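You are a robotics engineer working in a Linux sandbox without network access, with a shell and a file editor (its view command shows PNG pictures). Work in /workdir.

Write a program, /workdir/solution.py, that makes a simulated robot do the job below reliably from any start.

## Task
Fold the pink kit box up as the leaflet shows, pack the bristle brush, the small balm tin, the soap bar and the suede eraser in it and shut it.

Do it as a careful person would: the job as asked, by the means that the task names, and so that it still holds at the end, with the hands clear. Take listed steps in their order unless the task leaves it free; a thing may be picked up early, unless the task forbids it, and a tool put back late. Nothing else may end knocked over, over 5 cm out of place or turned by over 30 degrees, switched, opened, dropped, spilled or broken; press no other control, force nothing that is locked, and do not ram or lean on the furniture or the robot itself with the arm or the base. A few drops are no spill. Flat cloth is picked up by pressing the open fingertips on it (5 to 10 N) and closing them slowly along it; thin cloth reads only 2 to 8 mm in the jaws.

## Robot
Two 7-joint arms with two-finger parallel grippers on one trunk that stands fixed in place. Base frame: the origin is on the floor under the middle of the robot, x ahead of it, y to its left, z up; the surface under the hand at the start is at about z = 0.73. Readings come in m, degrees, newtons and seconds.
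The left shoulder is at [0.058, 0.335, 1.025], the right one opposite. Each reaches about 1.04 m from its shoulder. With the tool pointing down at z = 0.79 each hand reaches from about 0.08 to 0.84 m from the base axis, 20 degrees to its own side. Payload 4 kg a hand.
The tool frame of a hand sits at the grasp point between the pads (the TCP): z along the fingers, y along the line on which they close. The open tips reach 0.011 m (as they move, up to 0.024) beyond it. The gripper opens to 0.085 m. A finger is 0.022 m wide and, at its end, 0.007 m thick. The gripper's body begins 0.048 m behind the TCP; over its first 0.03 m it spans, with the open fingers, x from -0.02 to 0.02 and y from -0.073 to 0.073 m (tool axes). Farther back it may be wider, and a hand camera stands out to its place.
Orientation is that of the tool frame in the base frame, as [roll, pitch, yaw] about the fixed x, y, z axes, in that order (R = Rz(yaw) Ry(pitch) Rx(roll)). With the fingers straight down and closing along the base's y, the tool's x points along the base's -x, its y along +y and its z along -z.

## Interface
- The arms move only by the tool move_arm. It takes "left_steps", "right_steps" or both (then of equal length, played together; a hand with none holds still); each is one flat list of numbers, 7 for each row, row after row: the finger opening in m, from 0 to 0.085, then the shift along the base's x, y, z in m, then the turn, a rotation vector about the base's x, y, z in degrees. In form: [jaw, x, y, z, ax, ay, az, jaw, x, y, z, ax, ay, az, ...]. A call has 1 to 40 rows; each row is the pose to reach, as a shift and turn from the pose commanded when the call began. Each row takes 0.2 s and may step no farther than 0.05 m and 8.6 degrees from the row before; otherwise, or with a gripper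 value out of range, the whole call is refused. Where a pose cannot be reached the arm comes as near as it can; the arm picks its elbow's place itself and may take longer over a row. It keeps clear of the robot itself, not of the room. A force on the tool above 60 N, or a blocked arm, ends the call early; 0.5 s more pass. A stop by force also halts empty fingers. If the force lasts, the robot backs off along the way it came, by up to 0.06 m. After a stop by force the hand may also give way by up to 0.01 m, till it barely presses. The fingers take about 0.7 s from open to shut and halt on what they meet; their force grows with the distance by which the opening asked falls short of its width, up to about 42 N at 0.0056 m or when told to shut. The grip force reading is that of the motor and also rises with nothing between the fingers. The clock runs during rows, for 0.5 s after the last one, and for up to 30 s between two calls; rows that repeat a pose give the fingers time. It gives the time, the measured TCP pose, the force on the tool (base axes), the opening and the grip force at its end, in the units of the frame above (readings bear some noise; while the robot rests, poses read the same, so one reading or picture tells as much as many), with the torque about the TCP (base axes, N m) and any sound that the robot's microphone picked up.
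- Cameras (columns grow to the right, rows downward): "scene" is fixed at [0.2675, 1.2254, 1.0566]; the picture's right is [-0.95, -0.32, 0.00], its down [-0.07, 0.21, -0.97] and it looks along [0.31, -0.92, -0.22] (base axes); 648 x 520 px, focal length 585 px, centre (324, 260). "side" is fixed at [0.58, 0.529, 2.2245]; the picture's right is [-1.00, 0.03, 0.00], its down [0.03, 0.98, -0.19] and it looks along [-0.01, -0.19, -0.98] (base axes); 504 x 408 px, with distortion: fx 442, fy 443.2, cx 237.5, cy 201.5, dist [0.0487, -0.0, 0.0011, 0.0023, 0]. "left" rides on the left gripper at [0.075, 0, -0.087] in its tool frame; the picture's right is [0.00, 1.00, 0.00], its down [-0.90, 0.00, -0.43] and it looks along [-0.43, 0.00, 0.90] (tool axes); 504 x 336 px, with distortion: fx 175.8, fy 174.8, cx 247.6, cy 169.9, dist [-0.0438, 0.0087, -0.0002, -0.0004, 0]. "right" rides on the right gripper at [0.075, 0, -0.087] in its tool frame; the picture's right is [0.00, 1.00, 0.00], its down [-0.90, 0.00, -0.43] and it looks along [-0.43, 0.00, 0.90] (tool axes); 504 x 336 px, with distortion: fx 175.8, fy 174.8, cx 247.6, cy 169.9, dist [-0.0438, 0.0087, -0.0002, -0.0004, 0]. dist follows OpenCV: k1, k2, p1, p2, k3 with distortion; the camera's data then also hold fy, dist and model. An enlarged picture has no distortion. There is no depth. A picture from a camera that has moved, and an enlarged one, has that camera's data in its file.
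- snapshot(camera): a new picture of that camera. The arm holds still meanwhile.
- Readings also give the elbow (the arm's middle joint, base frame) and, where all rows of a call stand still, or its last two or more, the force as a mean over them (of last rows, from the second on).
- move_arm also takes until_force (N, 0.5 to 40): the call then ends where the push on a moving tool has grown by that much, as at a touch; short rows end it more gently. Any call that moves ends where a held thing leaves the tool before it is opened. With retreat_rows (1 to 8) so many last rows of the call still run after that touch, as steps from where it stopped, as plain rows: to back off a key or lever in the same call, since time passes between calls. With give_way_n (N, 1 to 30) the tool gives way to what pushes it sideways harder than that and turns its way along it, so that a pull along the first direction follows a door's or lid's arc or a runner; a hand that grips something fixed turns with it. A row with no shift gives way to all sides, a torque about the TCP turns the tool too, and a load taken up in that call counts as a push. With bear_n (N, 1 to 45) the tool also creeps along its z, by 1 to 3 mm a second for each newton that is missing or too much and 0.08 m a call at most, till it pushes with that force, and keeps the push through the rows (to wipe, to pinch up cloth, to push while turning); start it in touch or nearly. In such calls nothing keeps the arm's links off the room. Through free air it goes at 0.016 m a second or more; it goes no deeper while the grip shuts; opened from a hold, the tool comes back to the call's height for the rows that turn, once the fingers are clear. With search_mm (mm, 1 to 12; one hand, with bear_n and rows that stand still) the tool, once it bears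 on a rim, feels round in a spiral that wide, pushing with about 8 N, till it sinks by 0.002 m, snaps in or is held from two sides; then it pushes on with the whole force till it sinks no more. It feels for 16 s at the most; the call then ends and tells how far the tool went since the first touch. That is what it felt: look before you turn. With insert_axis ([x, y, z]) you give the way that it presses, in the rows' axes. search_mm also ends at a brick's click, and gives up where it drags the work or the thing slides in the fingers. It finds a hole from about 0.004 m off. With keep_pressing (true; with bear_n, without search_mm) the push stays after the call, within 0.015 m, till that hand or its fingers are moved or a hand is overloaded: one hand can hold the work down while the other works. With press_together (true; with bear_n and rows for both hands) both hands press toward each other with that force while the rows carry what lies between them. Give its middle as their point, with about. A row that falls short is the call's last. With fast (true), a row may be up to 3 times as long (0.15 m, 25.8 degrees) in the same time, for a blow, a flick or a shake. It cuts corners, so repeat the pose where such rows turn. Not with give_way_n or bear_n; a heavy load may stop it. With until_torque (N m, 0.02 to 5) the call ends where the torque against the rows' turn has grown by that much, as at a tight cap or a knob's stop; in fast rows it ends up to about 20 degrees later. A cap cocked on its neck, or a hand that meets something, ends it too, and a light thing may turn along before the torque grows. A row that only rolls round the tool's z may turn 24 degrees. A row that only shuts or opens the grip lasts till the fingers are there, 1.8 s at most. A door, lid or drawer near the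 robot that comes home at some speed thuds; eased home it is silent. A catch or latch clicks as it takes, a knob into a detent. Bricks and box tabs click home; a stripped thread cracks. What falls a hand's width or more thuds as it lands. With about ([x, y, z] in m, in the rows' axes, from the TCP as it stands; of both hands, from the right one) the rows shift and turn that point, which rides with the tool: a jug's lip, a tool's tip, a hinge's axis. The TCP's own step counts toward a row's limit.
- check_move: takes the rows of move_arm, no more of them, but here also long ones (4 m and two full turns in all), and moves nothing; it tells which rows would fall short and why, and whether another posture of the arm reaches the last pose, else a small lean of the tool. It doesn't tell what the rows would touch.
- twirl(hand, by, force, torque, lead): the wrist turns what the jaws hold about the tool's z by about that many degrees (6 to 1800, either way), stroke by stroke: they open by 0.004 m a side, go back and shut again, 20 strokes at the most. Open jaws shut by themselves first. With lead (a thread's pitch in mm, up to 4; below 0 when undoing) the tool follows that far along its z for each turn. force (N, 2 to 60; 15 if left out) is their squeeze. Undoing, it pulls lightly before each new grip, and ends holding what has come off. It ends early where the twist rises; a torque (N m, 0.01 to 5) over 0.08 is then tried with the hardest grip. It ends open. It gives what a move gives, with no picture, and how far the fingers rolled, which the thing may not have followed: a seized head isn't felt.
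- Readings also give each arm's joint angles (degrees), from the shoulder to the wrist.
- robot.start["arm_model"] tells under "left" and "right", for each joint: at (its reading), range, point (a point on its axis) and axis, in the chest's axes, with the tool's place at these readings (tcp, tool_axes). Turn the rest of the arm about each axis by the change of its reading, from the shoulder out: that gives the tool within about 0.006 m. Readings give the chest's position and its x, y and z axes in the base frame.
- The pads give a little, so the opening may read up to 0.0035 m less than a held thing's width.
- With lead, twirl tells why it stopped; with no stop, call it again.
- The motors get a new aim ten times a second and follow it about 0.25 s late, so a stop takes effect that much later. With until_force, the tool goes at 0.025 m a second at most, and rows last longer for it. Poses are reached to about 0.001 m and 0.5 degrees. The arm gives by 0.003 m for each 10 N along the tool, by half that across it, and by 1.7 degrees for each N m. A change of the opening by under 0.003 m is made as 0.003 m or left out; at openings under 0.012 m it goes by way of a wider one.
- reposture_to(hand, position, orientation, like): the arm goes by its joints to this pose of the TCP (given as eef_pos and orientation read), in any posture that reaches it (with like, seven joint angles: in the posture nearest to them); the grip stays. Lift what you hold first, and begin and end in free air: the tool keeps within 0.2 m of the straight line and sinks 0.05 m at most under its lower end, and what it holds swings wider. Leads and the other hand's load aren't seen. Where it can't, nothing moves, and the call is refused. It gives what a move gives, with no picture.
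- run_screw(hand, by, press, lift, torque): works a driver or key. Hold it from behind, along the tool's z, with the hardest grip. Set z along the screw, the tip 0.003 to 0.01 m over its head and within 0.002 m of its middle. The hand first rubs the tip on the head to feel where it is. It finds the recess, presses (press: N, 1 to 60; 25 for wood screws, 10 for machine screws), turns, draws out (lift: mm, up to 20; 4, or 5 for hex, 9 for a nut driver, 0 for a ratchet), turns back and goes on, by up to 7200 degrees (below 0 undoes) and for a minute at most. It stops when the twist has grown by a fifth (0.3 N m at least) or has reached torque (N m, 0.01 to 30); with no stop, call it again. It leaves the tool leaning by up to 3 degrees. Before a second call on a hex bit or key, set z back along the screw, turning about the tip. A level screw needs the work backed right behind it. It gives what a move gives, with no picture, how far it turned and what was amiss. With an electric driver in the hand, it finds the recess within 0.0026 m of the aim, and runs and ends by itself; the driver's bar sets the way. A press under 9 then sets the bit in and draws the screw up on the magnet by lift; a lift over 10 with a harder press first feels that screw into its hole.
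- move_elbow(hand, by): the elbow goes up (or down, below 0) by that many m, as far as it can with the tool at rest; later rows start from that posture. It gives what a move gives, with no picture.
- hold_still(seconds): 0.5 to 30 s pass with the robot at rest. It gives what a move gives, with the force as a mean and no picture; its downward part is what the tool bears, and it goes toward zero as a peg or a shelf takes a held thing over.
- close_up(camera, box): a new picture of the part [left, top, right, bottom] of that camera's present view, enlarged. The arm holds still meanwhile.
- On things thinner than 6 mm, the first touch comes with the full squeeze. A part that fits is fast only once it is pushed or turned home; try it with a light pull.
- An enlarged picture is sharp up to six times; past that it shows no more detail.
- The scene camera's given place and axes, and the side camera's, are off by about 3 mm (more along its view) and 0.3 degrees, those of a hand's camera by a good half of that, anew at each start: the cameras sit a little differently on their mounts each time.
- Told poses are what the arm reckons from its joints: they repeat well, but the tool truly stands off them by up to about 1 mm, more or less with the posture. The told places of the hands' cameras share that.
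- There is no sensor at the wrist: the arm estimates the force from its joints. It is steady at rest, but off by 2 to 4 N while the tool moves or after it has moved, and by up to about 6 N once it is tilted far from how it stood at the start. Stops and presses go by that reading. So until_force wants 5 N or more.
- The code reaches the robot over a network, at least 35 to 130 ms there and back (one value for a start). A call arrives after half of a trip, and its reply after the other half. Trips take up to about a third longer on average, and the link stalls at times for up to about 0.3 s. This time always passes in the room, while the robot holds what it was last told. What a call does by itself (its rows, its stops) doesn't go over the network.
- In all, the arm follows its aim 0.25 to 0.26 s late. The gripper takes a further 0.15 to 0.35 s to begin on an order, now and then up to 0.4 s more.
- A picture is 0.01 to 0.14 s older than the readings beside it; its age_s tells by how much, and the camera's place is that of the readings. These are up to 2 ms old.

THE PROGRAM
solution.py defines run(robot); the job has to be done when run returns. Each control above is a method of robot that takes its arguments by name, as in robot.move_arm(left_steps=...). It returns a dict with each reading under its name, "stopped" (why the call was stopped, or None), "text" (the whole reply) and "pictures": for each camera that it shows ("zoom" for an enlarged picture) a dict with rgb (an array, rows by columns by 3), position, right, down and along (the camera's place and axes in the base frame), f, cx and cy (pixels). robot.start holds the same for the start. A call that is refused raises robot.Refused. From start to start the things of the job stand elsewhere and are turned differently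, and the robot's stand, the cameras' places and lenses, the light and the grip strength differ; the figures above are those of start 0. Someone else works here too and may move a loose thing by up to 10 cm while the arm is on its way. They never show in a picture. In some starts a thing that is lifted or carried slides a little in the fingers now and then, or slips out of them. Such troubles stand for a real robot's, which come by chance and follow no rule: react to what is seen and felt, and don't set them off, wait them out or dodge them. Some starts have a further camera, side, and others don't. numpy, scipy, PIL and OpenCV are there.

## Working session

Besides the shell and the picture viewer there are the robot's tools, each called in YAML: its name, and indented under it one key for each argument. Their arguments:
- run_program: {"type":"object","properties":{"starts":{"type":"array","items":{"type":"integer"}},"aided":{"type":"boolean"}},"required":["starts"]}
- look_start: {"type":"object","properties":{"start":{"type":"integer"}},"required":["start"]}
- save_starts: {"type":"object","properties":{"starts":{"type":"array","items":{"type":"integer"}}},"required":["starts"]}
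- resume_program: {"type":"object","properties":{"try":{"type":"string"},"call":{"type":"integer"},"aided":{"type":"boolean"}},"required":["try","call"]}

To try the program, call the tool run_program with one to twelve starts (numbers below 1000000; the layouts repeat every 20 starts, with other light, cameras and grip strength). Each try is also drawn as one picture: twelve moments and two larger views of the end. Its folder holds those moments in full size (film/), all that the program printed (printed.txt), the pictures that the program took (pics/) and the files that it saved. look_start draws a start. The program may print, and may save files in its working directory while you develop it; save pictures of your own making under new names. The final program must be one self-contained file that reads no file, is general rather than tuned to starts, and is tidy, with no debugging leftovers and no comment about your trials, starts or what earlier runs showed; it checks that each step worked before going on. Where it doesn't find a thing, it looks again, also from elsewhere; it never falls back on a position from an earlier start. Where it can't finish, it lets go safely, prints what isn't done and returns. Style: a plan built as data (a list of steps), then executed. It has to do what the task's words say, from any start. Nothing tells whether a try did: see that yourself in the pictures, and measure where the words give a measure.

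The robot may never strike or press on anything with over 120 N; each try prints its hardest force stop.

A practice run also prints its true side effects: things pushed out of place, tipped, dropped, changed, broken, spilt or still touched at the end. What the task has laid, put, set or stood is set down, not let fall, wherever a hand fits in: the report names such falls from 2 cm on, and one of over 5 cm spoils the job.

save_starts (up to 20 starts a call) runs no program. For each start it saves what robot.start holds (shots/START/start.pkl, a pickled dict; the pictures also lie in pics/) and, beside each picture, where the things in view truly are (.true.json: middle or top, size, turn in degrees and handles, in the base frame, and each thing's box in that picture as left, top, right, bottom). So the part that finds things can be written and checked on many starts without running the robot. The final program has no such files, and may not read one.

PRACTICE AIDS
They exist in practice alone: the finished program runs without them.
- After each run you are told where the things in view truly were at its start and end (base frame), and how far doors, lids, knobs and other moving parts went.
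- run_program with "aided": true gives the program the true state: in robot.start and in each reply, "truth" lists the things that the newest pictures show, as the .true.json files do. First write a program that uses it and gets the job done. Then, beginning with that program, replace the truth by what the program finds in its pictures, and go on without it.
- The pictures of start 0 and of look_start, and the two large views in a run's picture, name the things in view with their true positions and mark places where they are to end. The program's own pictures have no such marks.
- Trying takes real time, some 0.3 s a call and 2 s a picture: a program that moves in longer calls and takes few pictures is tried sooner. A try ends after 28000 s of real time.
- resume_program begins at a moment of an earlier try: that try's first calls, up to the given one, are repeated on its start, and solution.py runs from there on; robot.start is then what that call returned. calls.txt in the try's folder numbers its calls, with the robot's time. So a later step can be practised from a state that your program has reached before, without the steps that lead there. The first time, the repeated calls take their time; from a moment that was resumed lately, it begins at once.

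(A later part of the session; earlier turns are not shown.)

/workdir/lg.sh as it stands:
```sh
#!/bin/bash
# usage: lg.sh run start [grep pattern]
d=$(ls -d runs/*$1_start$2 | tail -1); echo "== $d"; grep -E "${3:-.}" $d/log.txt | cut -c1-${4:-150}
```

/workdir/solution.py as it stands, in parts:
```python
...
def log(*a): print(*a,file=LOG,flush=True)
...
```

run_program:
  starts: [9,2,7,12,18]
  aided: true

```text
start 9: the program ran to its end; ended at 489 s after 273 calls; force stops 0; side effects: none; picture: runs/050_start9/film.png
truly, at the start (base frame, m): pink kit box middle [0.561, 0.262, 0.731], turned -92.0 degrees; bristle brush middle [0.605, -0.06, 0.749], turned -90.0 degrees; pink kit box inside top [0.563, 0.262, 0.733], turned -92.0 degrees; small balm tin middle [0.53, 0.005, 0.748], turned -90.0 degrees; soap bar middle [0.525, -0.088, 0.748], turned -86.0 degrees; suede eraser middle [0.452, -0.03, 0.747], turned -95.0 degrees; pink kit box left side middle [0.565, 0.378, 0.731], turned to 0.0 degrees (shut 90.0, open 0.0); pink kit box left front ear middle [0.463, 0.382, 0.731], turned to -0.0 degrees (shut 90.0, open 0.0); pink kit box front wall middle [0.46, 0.266, 0.731], turned to -0.0 degrees (shut 90.0, open 0.0); pink kit box wall top middle [0.432, 0.267, 0.731], turned to -0.0 degrees (shut 90.0, open 0.0); pink kit box inner wall middle [0.405, 0.268, 0.731], turned to 0.0 degrees (shut 90.0, open 0.0); pink kit box left back ear middle [0.666, 0.375, 0.731], turned to 0.0 degrees (shut 90.0, open 0.0); pink kit box back wall middle [0.663, 0.259, 0.731], turned to -0.0 degrees (shut 90.0, open 0.0); pink kit box right side middle [0.557, 0.146, 0.731], turned to 0.0 degrees (shut 90.0, open 0.0); pink kit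 box right front ear middle [0.455, 0.15, 0.731], turned to -0.0 degrees (shut 90.0, open 0.0); goods board middle [0.53, -0.04, 0.734], turned -90.0 degrees
truly, at the end (base frame, m): pink kit box middle [0.436, 0.272, 0.731], turned -89.0 degrees; bristle brush middle [0.465, 0.311, 0.743], turned -90.0 degrees; pink kit box inside top [0.438, 0.272, 0.733], turned -89.0 degrees; small balm tin middle [0.414, 0.31, 0.742], turned -90.0 degrees; soap bar middle [0.465, 0.232, 0.742], turned -90.0 degrees; suede eraser middle [0.409, 0.232, 0.741], turned -90.0 degrees; pink kit box left lid wing middle [0.438, 0.36, 0.758], turned to 87.8 degrees (shut 90.0, open 0.0); pink kit box left back ear middle [0.507, 0.337, 0.756], turned to 92.6 degrees (shut 90.0, open 0.0); pink kit box right lid wing middle [0.439, 0.184, 0.758], turned to 87.8 degrees (shut 90.0, open 0.0); pink kit box right back ear middle [0.509, 0.209, 0.756], turned to 92.4 degrees (shut 90.0, open 0.0); pink kit box left side middle [0.435, 0.364, 0.756], turned to 89.6 degrees (shut 90.0, open 0.0); pink kit box right side middle [0.437, 0.18, 0.756], turned to 89.6 degrees (shut 90.0, open 0.0); pink kit box lid middle [0.441, 0.272, 0.777], turned to 92.2 degrees (shut 90.0, open 0.0); pink kit box back wall middle [0.512, 0.273, 0.756], turned to 90.4 degrees (shut 90.0, open 0.0); pink kit box wall top middle [0.363, 0.271, 0.781], turned to 83.5 degrees (shut 90.0, open 0.0); pink kit box left front ear middle [0.362, 0.334, 0.756], turned to 89.6 degrees (shut 90.0, open 0.0)
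truly, parts that move: pink kit box left side turns from 90 (shut) to 0 (open) degrees: 0 at the start, 0 to 136.6 on the way, 89.6 at the end; pink kit box left front ear turns from 90 (shut) to 0 (open) degrees: -0 at the start, -3.7 to 171.8 on the way, 89.6 at the end; pink kit box front wall turns from 90 (shut) to 0 (open) degrees: -0 at the start, -0.1 to 90.6 on the way, 89.5 at the end; pink kit box wall top turns from 90 (shut) to 0 (open) degrees: -0 at the start, -0 to 89.3 on the way, 83.5 at the end; pink kit box inner wall turns from 90 (shut) to 0 (open) degrees: 0 at the start, 0 to 117.7 on the way, 95.6 at the end; pink kit box left back ear turns from 90 (shut) to 0 (open) degrees: 0 at the start, -3.7 to 172 on the way, 92.6 at the end; pink kit box back wall turns from 90 (shut) to 0 (open) degrees: -0 at the start, -0.3 to 90.6 on the way, 90.4 at the end; pink kit box right side turns from 90 (shut) to 0 (open) degrees: 0 at the start, 0 to 137.9 on the way, 89.6 at the end

start 2: the program ran to its end; ended at 488 s after 268 calls; force stops 0; side effects: none; picture: runs/050_start2/film.png
truly, at the start (base frame, m): pink kit box middle [0.504, 0.211, 0.731], turned -94.0 degrees; bristle brush middle [0.555, -0.11, 0.749], turned -90.0 degrees; pink kit box inside top [0.505, 0.211, 0.733], turned -94.0 degrees; small balm tin middle [0.48, -0.045, 0.748], turned -90.0 degrees; soap bar middle [0.475, -0.138, 0.748], turned -86.0 degrees; suede eraser middle [0.402, -0.08, 0.747], turned -95.0 degrees; goods board middle [0.48, -0.09, 0.734], turned -90.0 degrees; pink kit box front wall middle [0.403, 0.218, 0.731], turned to -0.0 degrees (shut 90.0, open 0.0); pink kit box left side middle [0.512, 0.327, 0.731], turned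 to 0.0 degrees (shut 90.0, open 0.0); pink kit box wall top middle [0.375, 0.22, 0.731], turned to -0.0 degrees (shut 90.0, open 0.0); pink kit box left front ear middle [0.41, 0.334, 0.731], turned to -0.0 degrees (shut 90.0, open 0.0); pink kit box back wall middle [0.605, 0.204, 0.731], turned to -0.0 degrees (shut 90.0, open 0.0); pink kit box right side middle [0.495, 0.095, 0.731], turned to 0.0 degrees (shut 90.0, open 0.0); pink kit box inner wall middle [0.348, 0.222, 0.731], turned to 0.0 degrees (shut 90.0, open 0.0); pink kit box right back ear middle [0.596, 0.088, 0.731], turned to 0.0 degrees (shut 90.0, open 0.0); pink kit box left back ear middle [0.613, 0.319, 0.731], turned to 0.0 degrees (shut 90.0, open 0.0)
truly, at the end (base frame, m): pink kit box middle [0.428, 0.221, 0.731], turned -92.0 degrees; bristle brush middle [0.461, 0.257, 0.743], turned -92.0 degrees; pink kit box inside top [0.429, 0.221, 0.733], turned -92.0 degrees; small balm tin middle [0.407, 0.26, 0.742], turned -91.0 degrees; soap bar middle [0.478, -0.134, 0.748], turned -86.0 degrees; suede eraser middle [0.4, 0.182, 0.741], turned -92.0 degrees; pink kit box right lid wing middle [0.427, 0.133, 0.758], turned to 87.8 degrees (shut 90.0, open 0.0); pink kit box left lid wing middle [0.434, 0.309, 0.758], turned to 87.8 degrees (shut 90.0, open 0.0); pink kit box left back ear middle [0.503, 0.282, 0.756], turned to 89.9 degrees (shut 90.0, open 0.0); pink kit box right side middle [0.424, 0.129, 0.756], turned to 89.5 degrees (shut 90.0, open 0.0); pink kit box left side middle [0.431, 0.313, 0.756], turned to 89.5 degrees (shut 90.0, open 0.0); pink kit box lid middle [0.432, 0.221, 0.777], turned to 92.3 degrees (shut 90.0, open 0.0); pink kit box back wall middle [0.504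, 0.218, 0.756], turned to 90.4 degrees (shut 90.0, open 0.0); pink kit box wall top middle [0.354, 0.224, 0.781], turned to 86.7 degrees (shut 90.0, open 0.0); pink kit box left front ear middle [0.357, 0.287, 0.756], turned to 89.6 degrees (shut 90.0, open 0.0); pink kit box right front ear middle [0.352, 0.162, 0.756], turned to 89.6 degrees (shut 90.0, open 0.0)
truly, parts that move: pink kit box front wall turns from 90 (shut) to 0 (open) degrees: -0 at the start, -0.1 to 90.5 on the way, 89.4 at the end; pink kit box left side turns from 90 (shut) to 0 (open) degrees: 0 at the start, 0 to 136.8 on the way, 89.5 at the end; pink kit box wall top turns from 90 (shut) to 0 (open) degrees: -0 at the start, -0 to 89.9 on the way, 86.7 at the end; pink kit box left front ear turns from 90 (shut) to 0 (open) degrees: -0 at the start, -3.9 to 172 on the way, 89.6 at the end; pink kit box back wall turns from 90 (shut) to 0 (open) degrees: -0 at the start, -1.8 to 90.6 on the way, 90.4 at the end; pink kit box right side turns from 90 (shut) to 0 (open) degrees: 0 at the start, 0 to 136.7 on the way, 89.5 at the end; pink kit box inner wall turns from 90 (shut) to 0 (open) degrees: 0 at the start, 0 to 109 on the way, 92.5 at the end; pink kit box right back ear turns from 90 (shut) to 0 (open) degrees: 0 at the start, -3.9 to 172 on the way, 89.9 at the end

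start 7: the program ran to its end; ended at 515 s after 279 calls; force stops 0; side effects: none; picture: runs/050_start7/film.png
truly, at the start (base frame, m): pink kit box middle [0.567, 0.167, 0.731], turned -91.0 degrees; bristle brush middle [0.605, -0.16, 0.749], turned -90.0 degrees; pink kit box inside top [0.569, 0.167, 0.733], turned -91.0 degrees; small balm tin middle [0.53, -0.095, 0.748], turned -90.0 degrees; soap bar middle [0.525, -0.188, 0.748], turned -86.0 degrees; suede eraser middle [0.452, -0.13, 0.747], turned -95.0 degrees; goods board middle [0.53, -0.14, 0.734], turned -90.0 degrees; pink kit box left front ear middle [0.467, 0.285, 0.731], turned to -0.0 degrees (shut 90.0, open 0.0); pink kit box front wall middle [0.466, 0.168, 0.731], turned to -0.0 degrees (shut 90.0, open 0.0); pink kit box wall top middle [0.438, 0.169, 0.731], turned to -0.0 degrees (shut 90.0, open 0.0); pink kit box left side middle [0.569, 0.283, 0.731], turned to 0.0 degrees (shut 90.0, open 0.0); pink kit box inner wall middle [0.411, 0.169, 0.731], turned to 0.0 degrees (shut 90.0, open 0.0); pink kit box right front ear middle [0.463, 0.052, 0.731], turned to -0.0 degrees (shut 90.0, open 0.0); pink kit box left back ear middle [0.67, 0.282, 0.731], turned to 0.0 degrees (shut 90.0, open 0.0); pink kit box back wall middle [0.669, 0.166, 0.731], turned to -0.0 degrees (shut 90.0, open 0.0); pink kit box right side middle [0.566, 0.051, 0.731], turned to 0.0 degrees (shut 90.0, open 0.0)
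truly, at the end (base frame, m): pink kit box middle [0.442, 0.171, 0.731], turned -91.0 degrees; bristle brush middle [0.474, 0.209, 0.743], turned -91.0 degrees; pink kit box inside top [0.444, 0.171, 0.733], turned -91.0 degrees; small balm tin middle [0.42, 0.21, 0.742], turned -91.0 degrees; soap bar middle [0.469, 0.13, 0.742], turned -91.0 degrees; suede eraser middle [0.416, 0.132, 0.741], turned -91.0 degrees; pink kit box right lid wing middle [0.443, 0.083, 0.758], turned to 87.8 degrees (shut 90.0, open 0.0); pink kit box right back ear middle [0.514, 0.106, 0.756], turned to 89.8 degrees (shut 90.0, open 0.0); pink kit box left back ear middle [0.517, 0.234, 0.756], turned to 89.8 degrees (shut 90.0, open 0.0); pink kit box left lid wing middle [0.446, 0.259, 0.758], turned to 87.8 degrees (shut 90.0, open 0.0); pink kit box right side middle [0.441, 0.079, 0.756], turned to 89.5 degrees (shut 90.0, open 0.0); pink kit box lid middle [0.447, 0.171, 0.777], turned to 92.3 degrees (shut 90.0, open 0.0); pink kit box left side middle [0.444, 0.263, 0.756], turned to 89.5 degrees (shut 90.0, open 0.0); pink kit box back wall middle [0.519, 0.17, 0.756], turned to 90.3 degrees (shut 90.0, open 0.0); pink kit box wall top middle [0.369, 0.172, 0.781], turned to 87.2 degrees (shut 90.0, open 0.0); pink kit box right front ear middle [0.368, 0.11, 0.756], turned to 89.6 degrees (shut 90.0, open 0.0)
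truly, parts that move: pink kit box left front ear turns from 90 (shut) to 0 (open) degrees: -0 at the start, -3.2 to 171.7 on the way, 89.6 at the end; pink kit box front wall turns from 90 (shut) to 0 (open) degrees: -0 at the start, -0.1 to 90.5 on the way, 89.4 at the end; pink kit box wall top turns from 90 (shut) to 0 (open) degrees: -0 at the start, -0 to 93.9 on the way, 87.2 at the end; pink kit box left side turns from 90 (shut) to 0 (open) degrees: 0 at the start, 0 to 136.3 on the way, 89.5 at the end; pink kit box inner wall turns from 90 (shut) to 0 (open) degrees: 0 at the start, 0 to 113.1 on the way, 92 at the end; pink kit box right front ear turns from 90 (shut) to 0 (open) degrees: -0 at the start, -4.5 to 172 on the way, 89.6 at the end; pink kit box left back ear turns from 90 (shut) to 0 (open) degrees: 0 at the start, -3.2 to 172 on the way, 89.8 at the end; pink kit box back wall turns from 90 (shut) to 0 (open) degrees: -0 at the start, -1.9 to 90.6 on the way, 90.3 at the end

start 12: the program ran to its end; ended at 480 s after 264 calls; force stops 0; side effects: none; picture: runs/050_start12/film.png
truly, at the start (base frame, m): pink kit box middle [0.498, 0.112, 0.731], turned -93.0 degrees; bristle brush middle [0.555, -0.21, 0.749], turned -90.0 degrees; pink kit box inside top [0.499, 0.112, 0.733], turned -93.0 degrees; small balm tin middle [0.48, -0.145, 0.748], turned -90.0 degrees; soap bar middle [0.475, -0.238, 0.748], turned -86.0 degrees; suede eraser middle [0.402, -0.18, 0.747], turned -95.0 degrees; pink kit box left side middle [0.504, 0.228, 0.731], turned to 0.0 degrees (shut 90.0, open 0.0); pink kit box back wall middle [0.599, 0.106, 0.731], turned to -0.0 degrees (shut 90.0, open 0.0); pink kit box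 left back ear middle [0.605, 0.222, 0.731], turned to 0.0 degrees (shut 90.0, open 0.0); pink kit box front wall middle [0.397, 0.117, 0.731], turned to -0.0 degrees (shut 90.0, open 0.0); goods board middle [0.48, -0.19, 0.734], turned -90.0 degrees; pink kit box left front ear middle [0.402, 0.233, 0.731], turned to -0.0 degrees (shut 90.0, open 0.0); pink kit box wall top middle [0.369, 0.119, 0.731], turned to -0.0 degrees (shut 90.0, open 0.0); pink kit box right side middle [0.492, -0.004, 0.731], turned to 0.0 degrees (shut 90.0, open 0.0); pink kit box inner wall middle [0.341, 0.12, 0.731], turned to 0.0 degrees (shut 90.0, open 0.0); pink kit box lid middle [0.695, 0.101, 0.731], turned to 0.0 degrees (shut 90.0, open 0.0)
truly, at the end (base frame, m): pink kit box middle [0.44, 0.116, 0.731], turned -92.0 degrees; bristle brush middle [0.471, 0.153, 0.743], turned -93.0 degrees; pink kit box inside top [0.441, 0.116, 0.733], turned -92.0 degrees; small balm tin middle [0.419, 0.155, 0.742], turned -92.0 degrees; soap bar middle [0.464, 0.075, 0.742], turned -93.0 degrees; suede eraser middle [0.411, 0.078, 0.741], turned -92.0 degrees; pink kit box left lid wing middle [0.446, 0.203, 0.758], turned to 87.8 degrees (shut 90.0, open 0.0); pink kit box right back ear middle [0.51, 0.049, 0.756], turned to 89.7 degrees (shut 90.0, open 0.0); pink kit box right lid wing middle [0.439, 0.028, 0.758], turned to 87.8 degrees (shut 90.0, open 0.0); pink kit box left back ear middle [0.515, 0.177, 0.756], turned to 89.7 degrees (shut 90.0, open 0.0); pink kit box left side middle [0.443, 0.207, 0.756], turned to 89.5 degrees (shut 90.0, open 0.0); pink kit box right side middle [0.436, 0.024, 0.756], turned to 89.5 degrees (shut 90.0, open 0.0); pink kit box lid middle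 [0.444, 0.116, 0.777], turned to 92.5 degrees (shut 90.0, open 0.0); pink kit box back wall middle [0.516, 0.113, 0.756], turned to 90.2 degrees (shut 90.0, open 0.0); pink kit box wall top middle [0.366, 0.119, 0.78], turned to 91.6 degrees (shut 90.0, open 0.0); pink kit box left front ear middle [0.369, 0.181, 0.756], turned to 89.6 degrees (shut 90.0, open 0.0)
truly, parts that move: pink kit box left side turns from 90 (shut) to 0 (open) degrees: 0 at the start, 0 to 136.5 on the way, 89.5 at the end; pink kit box back wall turns from 90 (shut) to 0 (open) degrees: -0 at the start, -1.7 to 90.6 on the way, 90.2 at the end; pink kit box left back ear turns from 90 (shut) to 0 (open) degrees: 0 at the start, -3.4 to 172 on the way, 89.7 at the end; pink kit box front wall turns from 90 (shut) to 0 (open) degrees: -0 at the start, -0.1 to 90.5 on the way, 89.4 at the end; pink kit box left front ear turns from 90 (shut) to 0 (open) degrees: -0 at the start, -3.4 to 171.5 on the way, 89.6 at the end; pink kit box wall top turns from 90 (shut) to 0 (open) degrees: -0 at the start, -0 to 94 on the way, 91.6 at the end; pink kit box right side turns from 90 (shut) to 0 (open) degrees: 0 at the start, 0 to 135.1 on the way, 89.5 at the end; pink kit box inner wall turns from 90 (shut) to 0 (open) degrees: 0 at the start, 0 to 112.1 on the way, 87.6 at the end

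start 18: the program ran to its end; ended at 486 s after 261 calls; force stops 0; side effects: none; picture: runs/050_start18/film.png
truly, at the start (base frame, m): pink kit box middle [0.456, 0.162, 0.731], turned -94.0 degrees; bristle brush middle [0.505, -0.16, 0.749], turned -90.0 degrees; pink kit box inside top [0.457, 0.162, 0.733], turned -94.0 degrees; small balm tin middle [0.43, -0.095, 0.748], turned -90.0 degrees; soap bar middle [0.425, -0.188, 0.748], turned -86.0 degrees; suede eraser middle [0.352, -0.13, 0.747], turned -95.0 degrees; pink kit box right side middle [0.447, 0.046, 0.731], turned to 0.0 degrees (shut 90.0, open 0.0); pink kit box front wall middle [0.355, 0.169, 0.731], turned to -0.0 degrees (shut 90.0, open 0.0); pink kit box back wall middle [0.557, 0.155, 0.731], turned to -0.0 degrees (shut 90.0, open 0.0); pink kit box right front ear middle [0.345, 0.054, 0.731], turned to -0.0 degrees (shut 90.0, open 0.0); pink kit box wall top middle [0.327, 0.171, 0.731], turned to -0.0 degrees (shut 90.0, open 0.0); pink kit box right back ear middle [0.548, 0.039, 0.731], turned to 0.0 degrees (shut 90.0, open 0.0); goods board middle [0.43, -0.14, 0.734], turned -90.0 degrees; pink kit box inner wall middle [0.299, 0.173, 0.731], turned to 0.0 degrees (shut 90.0, open 0.0); pink kit box left side middle [0.464, 0.278, 0.731], turned to 0.0 degrees (shut 90.0, open 0.0); pink kit box left front ear middle [0.362, 0.285, 0.731], turned to -0.0 degrees (shut 90.0, open 0.0)
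truly, at the end (base frame, m): pink kit box middle [0.438, 0.166, 0.731], turned -92.0 degrees; bristle brush middle [0.472, 0.204, 0.743], turned -93.0 degrees; pink kit box inside top [0.44, 0.166, 0.733], turned -92.0 degrees; small balm tin middle [0.418, 0.205, 0.742], turned -93.0 degrees; soap bar middle [0.465, 0.126, 0.742], turned -93.0 degrees; suede eraser middle [0.412, 0.127, 0.741], turned -92.0 degrees; pink kit box left back ear middle [0.513, 0.227, 0.756], turned to 92.8 degrees (shut 90.0, open 0.0); pink kit box left lid wing middle [0.444, 0.253, 0.758], turned to 87.8 degrees (shut 90.0, open 0.0); pink kit box right back ear middle [0.507, 0.099, 0.756], turned to 92.7 degrees (shut 90.0, open 0.0); pink kit box right lid wing middle [0.437, 0.078, 0.758], turned to 87.8 degrees (shut 90.0, open 0.0); pink kit box left side middle [0.442, 0.257, 0.756], turned to 89.6 degrees (shut 90.0, open 0.0); pink kit box lid middle [0.443, 0.166, 0.777], turned to 92.3 degrees (shut 90.0, open 0.0); pink kit box right side middle [0.434, 0.074, 0.756], turned to 89.6 degrees (shut 90.0, open 0.0); pink kit box back wall middle [0.515, 0.163, 0.756], turned to 90.4 degrees (shut 90.0, open 0.0); pink kit box wall top middle [0.365, 0.169, 0.781], turned to 88.6 degrees (shut 90.0, open 0.0); pink kit box left front ear middle [0.368, 0.231, 0.756], turned to 89.6 degrees (shut 90.0, open 0.0)
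truly, parts that move: pink kit box right side turns from 90 (shut) to 0 (open) degrees: 0 at the start, 0 to 137.2 on the way, 89.6 at the end; pink kit box front wall turns from 90 (shut) to 0 (open) degrees: -0 at the start, -0.1 to 90.5 on the way, 89.4 at the end; pink kit box back wall turns from 90 (shut) to 0 (open) degrees: -0 at the start, -0.8 to 90.6 on the way, 90.4 at the end; pink kit box right front ear turns from 90 (shut) to 0 (open) degrees: -0 at the start, -4.8 to 171.7 on the way, 89.6 at the end; pink kit box wall top turns from 90 (shut) to 0 (open) degrees: -0 at the start, -0 to 89.7 on the way, 88.6 at the end; pink kit box right back ear turns from 90 (shut) to 0 (open) degrees: 0 at the start, -4.8 to 172 on the way, 92.7 at the end; pink kit box inner wall turns from 90 (shut) to 0 (open) degrees: 0 at the start, 0 to 112.6 on the way, 90.6 at the end; pink kit box left side turns from 90 (shut) to 0 (open) degrees: 0 at the start, 0 to 136.9 on the way, 89.6 at the end
```

```bash
cd /workdir && for s in 9 2 7 12 18; do ./lg.sh 050 $s 'LOOK|STOP|NOTE|FAIL|grip' 175 | sed 's/stopped in row//; s/; the commanded.*//'; done | cut -c1-170 | awk 'NR<=200' | grep -vE 'LOOK (flat|side_|ears_right|wing_right|pulled)'
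```

```text
== runs/050_start9
[76] == LOOK ears_left t=127.6: sL=70 sR=71 feL=89 feR=92 beL=89 beR=89 box 566,265,-1 J l20,-27,81,-66 r13,-24,83,-124
[95] == LOOK front t=156.3: sL=70 sR=71 feL=89 feR=92 fw=36 in=25 box 568,266,-1 J l19,-27,81,-66 r12,-22,83,-125
   STOP 109  6 (right hand): the held thing left the tool
   NOTE 115 heard: click, click
[122] == LOOK locked t=209.7: sL=89 sR=89 feL=90 feR=90 beL=87 beR=87 fw=89 top=89 in=90 box 573,270,-1 J l17,-25,80,-67 r17,-28,83,-124
[172] == LOOK wing_left t=286.7: beL=93 beR=93 top=84 wL?=46 wR?=46 box 443,274,0 J l23,-25,70,-59 r19,-26,71,-123
[190] == LOOK flap t=315.1: beL=93 beR=93 top=83 wL?=46 wR?=46 flap?=91 box 442,273,1 J l22,-24,70,-59 r21,-28,72,-123
[208] == LOOK back t=349.6: beL=93 beR=93 top=84 bw=35 wL=46 wR=46 flap=91 box 440,272,1 J l28,-27,70,-57 r22,-29,73,-121
[210] == LOOK goods t=352.0: top?=84 bw?=35 wL=46 wR=46 flap=91 box 440,272,1 J l34,-15,74,-53 r26,-18,68,-108
[212] grip bristle brush w=27.5 g=19.1: top=84 bw=35 wL?=46 wR=46 flap=91 box 440,272,1 |l z11 e-1,0,-2 F0,-1,-0
[217] grip small balm tin w=50.5 g=19.5: top=84 bw=35 wL?=46 wR=46 flap?=91 box 440,272,1 |l z12 e-1,-0,-1 F1,0,0
[222] grip soap bar w=40.0 g=23.3: top=84 bw=35 wL?=46 wR=46 flap?=91 box 440,272,1 |l z13 e-0,-0,-0 F0,-1,-1
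[227] grip suede eraser w=28.0 g=23.0: top=84 bw=35 wL?=46 wR=46 flap?=91 box 440,272,1 |l z13 e0,0,-0 F-0,0,-0
[233] == LOOK packed t=413.8: top=84 bw=34 wL=46 wR=46 flap=91 box 438,272,0 J l9,-19,68,-65 r20,-27,72,-123
[253] == LOOK lowered t=455.1: top=84 bw=85 lid=64 wL=87 wR=87 flap=91 box 436,272,1 J l-5,-14,66,-70 r11,-20,70,-126
[273] == LOOK shut t=489.0: top=84 bw=90 lid=92 wL=88 wR=88 flap?=91 box 436,272,1 J l-5,-14,66,-70 r11,-20,70,-126
== runs/050_start2
[73] == LOOK ears_left t=124.8: sL=70 sR=70 feL=89 feR=92 beL=89 beR=89 box 507,213,-4 J l21,-26,74,-66 r17,-25,72,-120
[91] == LOOK front t=152.4: sL=70 sR=70 feL=89 feR=92 fw?=37 in=23 box 506,214,-4 J l18,-25,74,-67 r17,-25,72,-121
   STOP 106  4 (left hand): the held thing left the tool
   NOTE 111 heard: click, click
[118] == LOOK locked t=209.7: sL=89 sR=89 feL=90 feR=90 beL=88 beR=88 fw=89 top=90 in=89 box 513,216,-4 J l15,-23,73,-68 r16,-25,71,-121
[166] == LOOK wing_left t=285.4: beL=93 beR=93 top=87 wL?=46 wR?=46 box 443,222,-3 J l20,-24,68,-64 r18,-24,65,-122
[185] == LOOK flap t=316.5: beL=93 beR=93 top=87 wL?=46 wR?=46 flap?=91 box 443,221,-3 J l18,-23,68,-64 r18,-25,66,-122
[202] == LOOK back t=354.0: beL=93 beR=93 top=87 bw=37 wL=46 wR=46 flap=91 box 440,221,-2 J l26,-26,69,-62 r20,-26,66,-121
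[204] == LOOK goods t=356.5: top?=87 bw?=37 wL=46 wR=46 flap=91 box 440,221,-2 J l32,-13,72,-58 r24,-14,60,-108
[206] grip bristle brush w=27.9 g=17.6: top?=87 bw=37 wL=46 wR=46 flap?=91 box 440,221,-2 |r z13 e1,-0,-0 F0,-0,2
[211] grip small balm tin w=50.4 g=17.0: top=87 bw=37 wL=46 wR=46 flap?=91 box 440,221,-2 |r z13 e-1,1,0 F-1,0,3
[216] grip soap bar w=39.6 g=14.9: top?=87 bw?=37 wL=46 wR=46 flap=91 box 440,221,-2 |r z25 e3,1,12 F-6,-1,30
   STOP 217  3 (right hand): the held thing left the tool
[222] grip suede eraser w=27.9 g=21.5: top=87 bw?=37 wL=46 wR=46 flap?=91 box 440,221,-2 |r z13 e0,-0,-0 F-0,1,2
[228] == LOOK packed t=411.1: top=87 bw=36 wL=46 wR=46 flap=91 box 439,221,-3 J l25,-26,69,-62 r20,-26,66,-120
   STOP 242  2 (right hand): the held thing left the tool
[249] == LOOK lowered t=454.3: top=87 bw=84 lid=64 wL=87 wR=87 flap=91 box 428,221,-2 J l10,-20,66,-68 r5,-16,63,-127
[268] == LOOK shut t=488.0: top=87 bw=90 lid=92 wL=88 wR=88 flap?=91 box 428,221,-2 J l10,-20,66,-67 r6,-16,63,-128
== runs/050_start7
[75] == LOOK ears_left t=130.0: sL=70 sR=71 feL=89 feR=89 beL=90 beR=89 box 571,169,0 J l23,-30,78,-74 r12,-24,80,-114
[94] == LOOK front t=159.9: sL=70 sR=71 feL=89 feR=89 fw=35 in=20 box 576,169,-1 J l21,-28,78,-75 r11,-22,80,-115
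   STOP 109  5 (left hand): the held thing left the tool
   STOP 122  3 (right hand): the held thing left the tool
   NOTE 122 heard: click, click
[131] == LOOK locked t=231.7: sL=90 sR=90 feL=90 feR=90 beL=86 beR=86 fw=89 top=93 in=86 box 578,170,-2 J l18,-27,78,-76 r12,-24,81,-115
[179] == LOOK wing_left t=311.2: beL=94 beR=94 top=87 wL?=46 wR?=46 box 444,173,-1 J l25,-27,67,-70 r13,-22,64,-116
[197] == LOOK flap t=342.6: beL=94 beR=94 top=87 wL?=46 wR?=46 flap?=92 box 445,172,0 J l23,-26,66,-70 r14,-23,64,-115
[214] == LOOK back t=377.3: beL=94 beR=94 top=87 bw=35 wL=46 wR=46 flap=92 box 445,172,1 J l32,-30,68,-68 r17,-25,65,-113
[216] == LOOK goods t=380.0: top?=87 bw?=35 wL=46 wR=46 flap=92 box 445,172,1 J l40,-15,72,-63 r23,-14,62,-100
[218] grip bristle brush w=28.1 g=15.8: top?=87 bw?=35 wL=46 wR=46 flap=92 box 445,172,1 |r z12 e1,-0,-1 F1,-2,1
[223] grip small balm tin w=50.3 g=16.5: top?=87 bw=35 wL=46 wR=46 flap?=92 box 445,172,1 |r z13 e-1,0,0 F2,-1,-1
[228] grip soap bar w=39.9 g=15.4: top?=87 bw?=35 wL=46 wR=46 flap=92 box 445,172,1 |r z13 e-0,-1,-0 F1,-1,1
[233] grip suede eraser w=28.1 g=18.3: top=87 bw?=35 wL=46 wR=46 flap?=92 box 445,172,1 |r z13 e-0,-0,-0 F0,0,1
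[239] == LOOK packed t=435.4: top=87 bw=35 wL=46 wR=46 flap=92 box 444,172,0 J l32,-29,68,-68 r21,-27,66,-111
   STOP 251  1 (left hand): the held thing left the tool
   STOP 253  2 (right hand): the held thing left the tool
[260] == LOOK lowered t=480.2: top=87 bw=85 lid=65 wL=87 wR=87 flap=92 box 442,171,-1 J l11,-22,64,-75 r1,-14,62,-121
[279] == LOOK shut t=515.1: top=87 bw=90 lid=92 wL=88 wR=88 flap?=92 box 442,171,-1 J l12,-22,64,-74 r2,-15,62,-122
== runs/050_start12
[73] == LOOK ears_left t=123.6: sL=70 sR=69 feL=88 feR=89 beL=89 beR=89 box 499,116,-3 J l24,-29,71,-75 r2,-15,64,-116
[90] == LOOK front t=151.7: sL=70 sR=69 feL=88 feR=89 fw?=37 in=20 box 499,116,-3 J l22,-28,70,-76 r-1,-14,64,-117
   STOP 103  12 (right hand): the held thing left the tool
   STOP 110  3 (right hand): the held thing left the tool
   NOTE 110 heard: click, click
[118] == LOOK locked t=210.6: sL=90 sR=90 feL=90 feR=90 beL=86 beR=85 fw=89 top=94 in=85 box 499,114,-3 J l17,-25,70,-78 r-2,-12,64,-118
[165] == LOOK wing_left t=282.8: beL=94 beR=93 top=92 wL?=46 wR?=47 box 443,117,-3 J l22,-26,65,-76 r-0,-14,59,-118
[183] == LOOK flap t=311.9: beL=93 beR=93 top=92 wL?=46 wR?=47 flap?=91 box 443,116,-2 J l21,-26,65,-76 r-0,-14,58,-119
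[200] == LOOK back t=347.2: beL=93 beR=93 top=92 bw=35 wL=46 wR=47 flap=91 box 442,116,-2 J l24,-27,65,-76 r2,-16,59,-116
[202] == LOOK goods t=349.9: top?=92 bw?=35 wL=46 wR=47 flap=91 box 442,116,-2 J l31,-12,71,-72 r7,-4,55,-105
[204] grip bristle brush w=28.1 g=17.6: top?=92 bw=35 wL=46 wR=47 flap?=91 box 442,116,-2 |r z12 e0,0,-1 F-1,-1,0
[209] grip small balm tin w=50.4 g=17.8: top=92 bw=35 wL=46 wR=47 flap?=91 box 442,116,-2 |r z13 e-1,0,-0 F-2,0,2
[214] grip soap bar w=40.0 g=15.7: top?=92 bw?=35 wL=46 wR=47 flap=91 box 442,116,-2 |r z12 e-0,-0,-1 F-1,-1,3
[219] grip suede eraser w=28.1 g=15.8: top=92 bw?=35 wL=46 wR=47 flap?=91 box 442,116,-2 |r z13 e0,0,0 F-1,2,1
[225] == LOOK packed t=403.2: top=92 bw=35 wL=46 wR=47 flap=91 box 442,116,-2 J l23,-26,65,-76 r14,-23,61,-110
   STOP 238  2 (right hand): the held thing left the tool
[245] == LOOK lowered t=446.4: top=92 bw=85 lid=65 wL=87 wR=87 flap=91 box 439,116,-2 J l4,-19,62,-84 r-14,-5,58,-125
[264] == LOOK shut t=480.1: top=92 bw=90 lid=92 wL=88 wR=88 flap?=91 box 440,116,-2 J l4,-18,62,-84 r-11,-7,58,-124
== runs/050_start18
[72] == LOOK ears_left t=121.2: sL=71 sR=71 feL=89 feR=89 beL=89 beR=89 box 456,162,-4 J l28,-28,69,-67 r-1,-12,61,-125
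[88] == LOOK front t=148.2: sL=71 sR=71 feL=89 feR=89 fw?=37 in=20 box 456,162,-4 J l25,-28,69,-68 r-2,-12,60,-125
   NOTE 107 heard: click, click
[114] == LOOK locked t=202.7: sL=89 sR=89 feL=90 feR=90 beL=86 beR=86 fw=89 top=90 in=90 box 464,164,-4 J l19,-25,68,-71 r-4,-10,61,-126
[162] == LOOK wing_left t=278.8: beL=94 beR=93 top=89 wL?=46 wR?=47 box 442,165,-4 J l24,-26,67,-69 r-3,-11,59,-126
[180] == LOOK flap t=309.6: beL=94 beR=93 top=89 wL?=46 wR?=47 flap?=91 box 442,165,-3 J l22,-26,67,-69 r-4,-11,60,-127
[197] == LOOK back t=345.6: beL=94 beR=93 top=89 bw=35 wL=46 wR=47 flap=92 box 442,166,-3 J l30,-29,68,-66 r-1,-13,61,-124
[199] == LOOK goods t=348.3: top?=89 bw?=35 wL=46 wR=47 flap?=92 box 442,166,-3 J l37,-14,73,-62 r2,-1,53,-116
[201] grip bristle brush w=28.1 g=19.6: top?=89 bw=35 wL=46 wR=47 flap?=92 box 442,166,-3 |r z13 e-1,0,0 F-0,1,-1
[206] grip small balm tin w=50.4 g=19.2: top=89 bw=35 wL=46 wR=47 flap?=92 box 442,166,-3 |r z13 e-0,-0,0 F-1,-1,-0
[211] grip soap bar w=40.0 g=19.4: top?=89 bw?=35 wL=46 wR=47 flap=92 box 442,166,-3 |r z13 e-0,-1,0 F-0,0,-0
[216] grip suede eraser w=28.1 g=19.3: top=89 bw?=35 wL=46 wR?=47 flap?=92 box 442,166,-3 |r z13 e0,0,-0 F-1,-0,-0
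[222] == LOOK packed t=406.7: top=89 bw=35 wL=46 wR=47 flap=92 box 442,166,-3 J l29,-28,68,-67 r8,-19,61,-120
   STOP 235  2 (right hand): the held thing left the tool
[242] == LOOK lowered t=451.0: top=89 bw=85 lid=64 wL=87 wR=87 flap=92 box 438,166,-2 J l11,-21,65,-74 r-15,-2,59,-132
[261] == LOOK shut t=485.8: top=89 bw=90 lid=92 wL=88 wR=88 flap?=91 box 438,166,-2 J l12,-21,64,-74 r-9,-7,59,-129
```

```bash
cd /workdir && ls runs/050_start2/ && python3 - <<'E'
import pickle,glob,cv2,numpy as np
fs=sorted(glob.glob('runs/050_start2/rec_*.pkl'))
ims=[]
for f in fs:
    tag=f.split('rec_')[1][:-4]
    if not any(k in tag for k in ('flat','ears_left','front','locked','back','shut')): continue
    r=pickle.load(open(f,'rb'))
    row=[]
    for c in ('left','right'):
        im=r['pics'][c]['rgb'].copy(); cv2.putText(im,tag+' '+c,(5,15),0,0.5,(255,255,0),1); row.append(im)
    ims.append(np.hstack(row))
m=np.vstack([np.hstack(ims[i:i+2]) for i in range(0,6,2)])
cv2.imwrite('v/m1.png',m[:,:,::-1]); print(m.shape)
print({k:(v if k!='rgb' else v.shape) for k,v in r['pics']['left'].items()})
E
```

```text
aims.pkl
calls.txt
film
film.png
log.txt
pics
printed.txt
rec_00_start.pkl
rec_01_flat.pkl
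rec_02_side_right.pkl
rec_03_ears_right.pkl
rec_04_side_left.pkl
rec_05_ears_left.pkl
rec_06_front.pkl
rec_07_locked.pkl
rec_08_pulled.pkl
rec_09_wing_right.pkl
rec_10_wing_left.pkl
rec_11_flap.pkl
rec_12_back.pkl
rec_13_goods.pkl
rec_14_packed.pkl
rec_15_lowered.pkl
rec_16_shut.pkl
solution.py
(1008, 2016, 3)
{'position': array([0.4854, 0.4088, 1.0314]), 'right': array([ 0.9991, -0.0418,  0.0078]), 'down': array([-0.0368, -0.76  ,  0.649 ]), 'along': array([-0.0211, -0.6487, -0.7608]), 'f': 175.8, 'cx': 247.6, 'cy': 169.9, 'fy': 174.8, 'dist': array([-0.0438,  0.0087, -0.0002, -0.0004,  0.    ]), 'model': 'radial', 'age_s': 0.036, 'rgb': (336, 504, 3)}
```

View /workdir/v/m1.png

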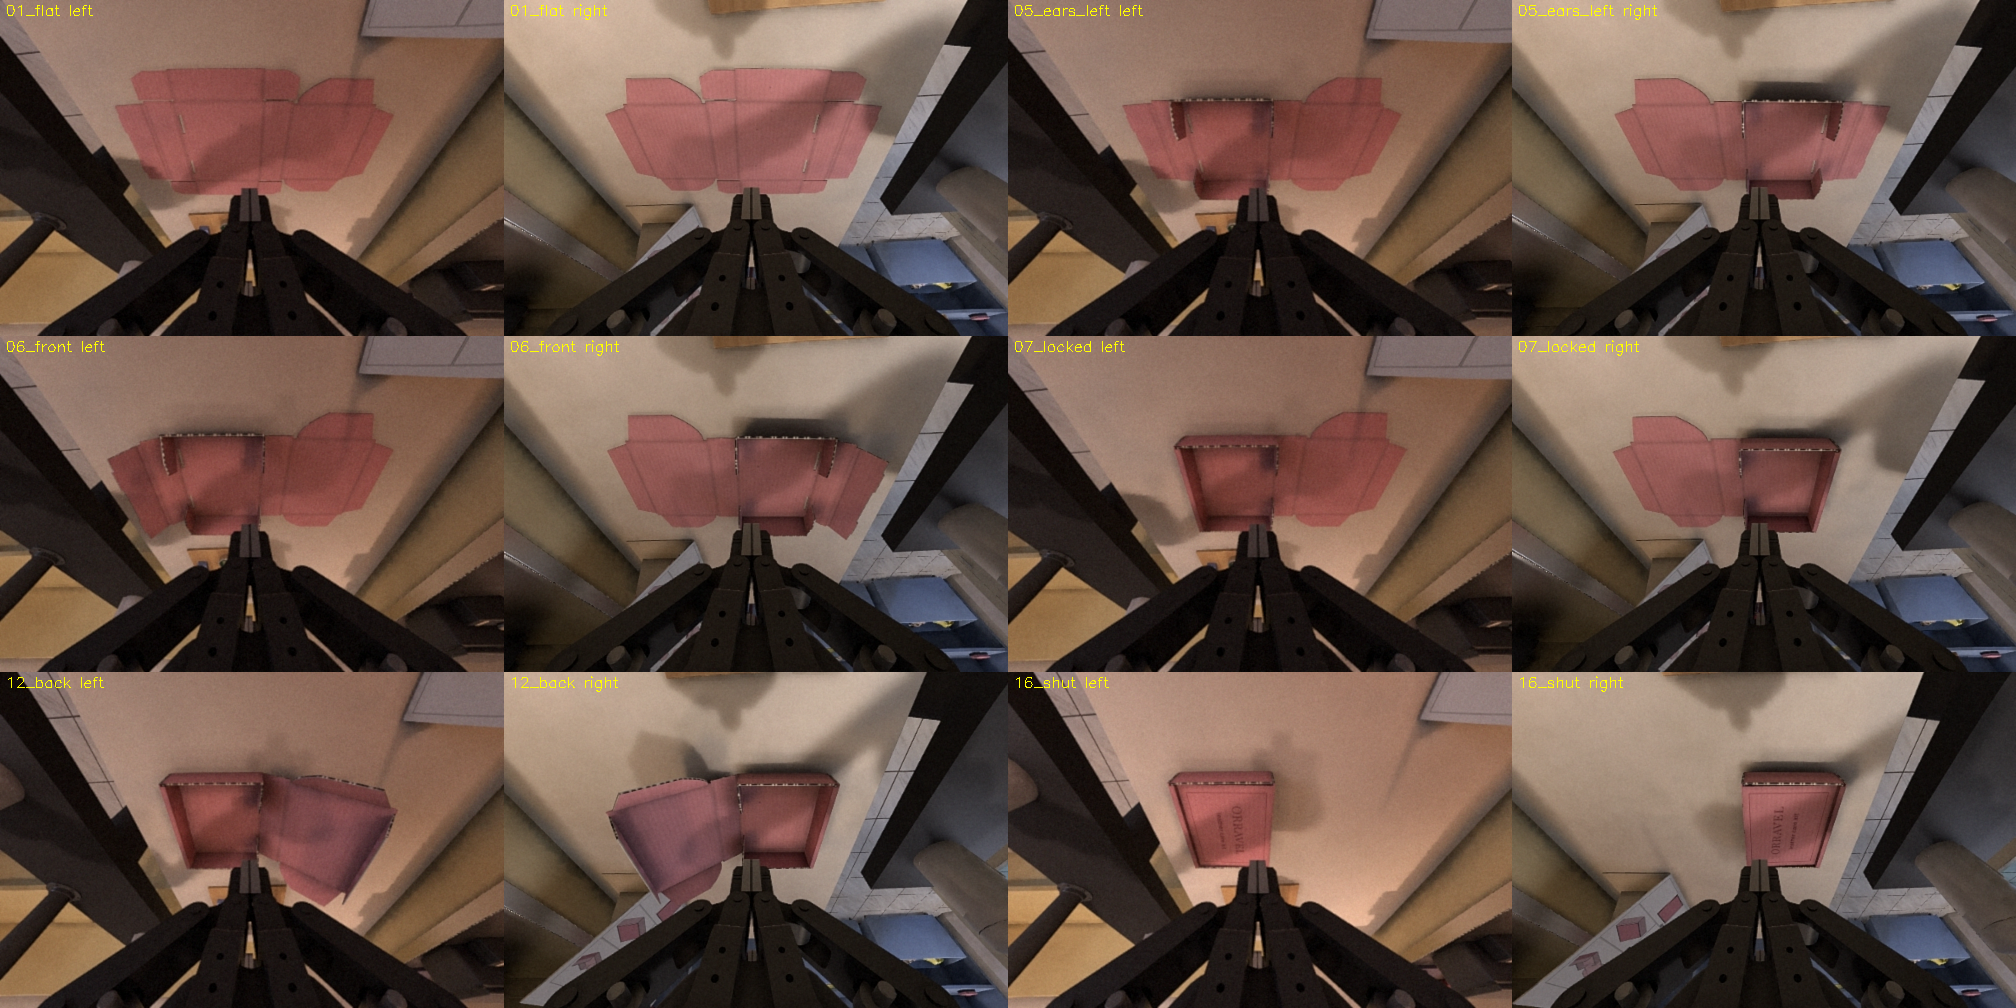

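```bash
cd /workdir && ls runs | tr '\n' ' ' | cut -c1-1500; echo; f=$(ls runs/*/pics/*zoom*.json | head -400 | shuf -n 6 --random-source=solution.py); for x in $f; do python3 -c "
import json,sys;from PIL import Image
d=json.load(open('$x')); print('$x',Image.open('${x%.json}.png').size,{k:v for k,v in d.items() if k in('f','cx','cy','fy','camera','box','along')})"; done; nproc; python3 - <<'E'
import pickle,glob,cv2,numpy as np
fs=sorted(glob.glob('/workdir/runs/0[45]*/rec_*_back.pkl'))
seen=set();ims=[]
for f in fs:
    s=f.split('_start')[1].split('/')[0]
    if s in seen: continue
    seen.add(s); r=pickle.load(open(f,'rb'))
    c='left' if len(seen)%2 else 'right'
    im=r['pics'][c]['rgb'][40:260,70:430]
    L=np.log(cv2.GaussianBlur(im.astype(np.float32),(0,0),0.7)+4)
    a=(L[...,0]-L[...,1]); m=(L[...,0]+0.7*L[...,2]-1.7*L[...,1])
    g=lambda v,k: np.repeat(np.clip((v-np.median(v))*k+60,0,255).astype(np.uint8)[...,None],3,2)
    ims.append(np.vstack([im,g(m,330)]))
print(seen)
ims=ims[:10]
while len(ims)%5: ims.append(ims[0]*0)
cv2.imwrite('/workdir/v/m1.png',np.vstack([np.hstack(ims[i:i+5]) for i in range(0,len(ims),5)])[:,:,::-1])
E
```

```text
002_start17 003_start19 004_start19 005_start19 006_start19 007_start19 008_start19 009_start19 010_start19 011_start19 012_start19 013_start19 014_start19 015_start17 016_start19 017_start19 017_start3 017_start7 018_start19 019_start19 020_start19 021_start19 022_start19 023_start19 024_start19 025_start19 026_start19 027_start19 028_start19 029_start19 030_start19 031_start19 032_start19 033_start19 034_start19 035_start19 036_start0 036_start14 036_start6 036_start7 036_start9 037_start14 037_start9 038_start14 038_start6 038_start9 039_start14 039_start6 039_start9 040_start14 040_start6 040_start9 041_start14 041_start6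 041_start9 042_start9 043_start14 044_start14 045_start14 046_start0 046_start11 046_start6 046_start7 046_start9 047_start11 047_start6 047_start7 047_start9 048_start11 048_start6 048_start7 048_start9 049_start7 050_start12 050_start18 050_start2 050_start7 050_start9 

runs/002_start17/pics/002_zoom.json (648, 520) {'along': [0.5408, -0.7488, -0.3831], 'f': 2948.0, 'cx': 1615.0, 'cy': 409.5}
runs/010_start19/pics/015_zoom.json (648, 520) {'along': [0.4631, 0.8407, -0.2808], 'f': 3480.4, 'cx': 331.3, 'cy': -202.9}
runs/002_start17/pics/004_zoom.json (648, 520) {'along': [0.5408, -0.7488, -0.3831], 'f': 2948.0, 'cx': 1615.0, 'cy': 10.8}
runs/026_start19/pics/102_zoom.json (648, 520) {'along': [0.4631, 0.8407, -0.2808], 'f': 2349.7, 'cx': 588.8, 'cy': 59.4}
runs/016_start19/pics/042_zoom.json (648, 520) {'along': [0.4631, 0.8407, -0.2808], 'f': 1558.6, 'cx': 421.1, 'cy': 138.9}
runs/034_start19/pics/255_zoom.json (648, 520) {'along': [0.4631, 0.8407, -0.2808], 'f': 1928.7, 'cx': 453.6, 'cy': 208.7}
2
{'2', '12', '6', '18', '0', '7', '14', '11', '9'}
```

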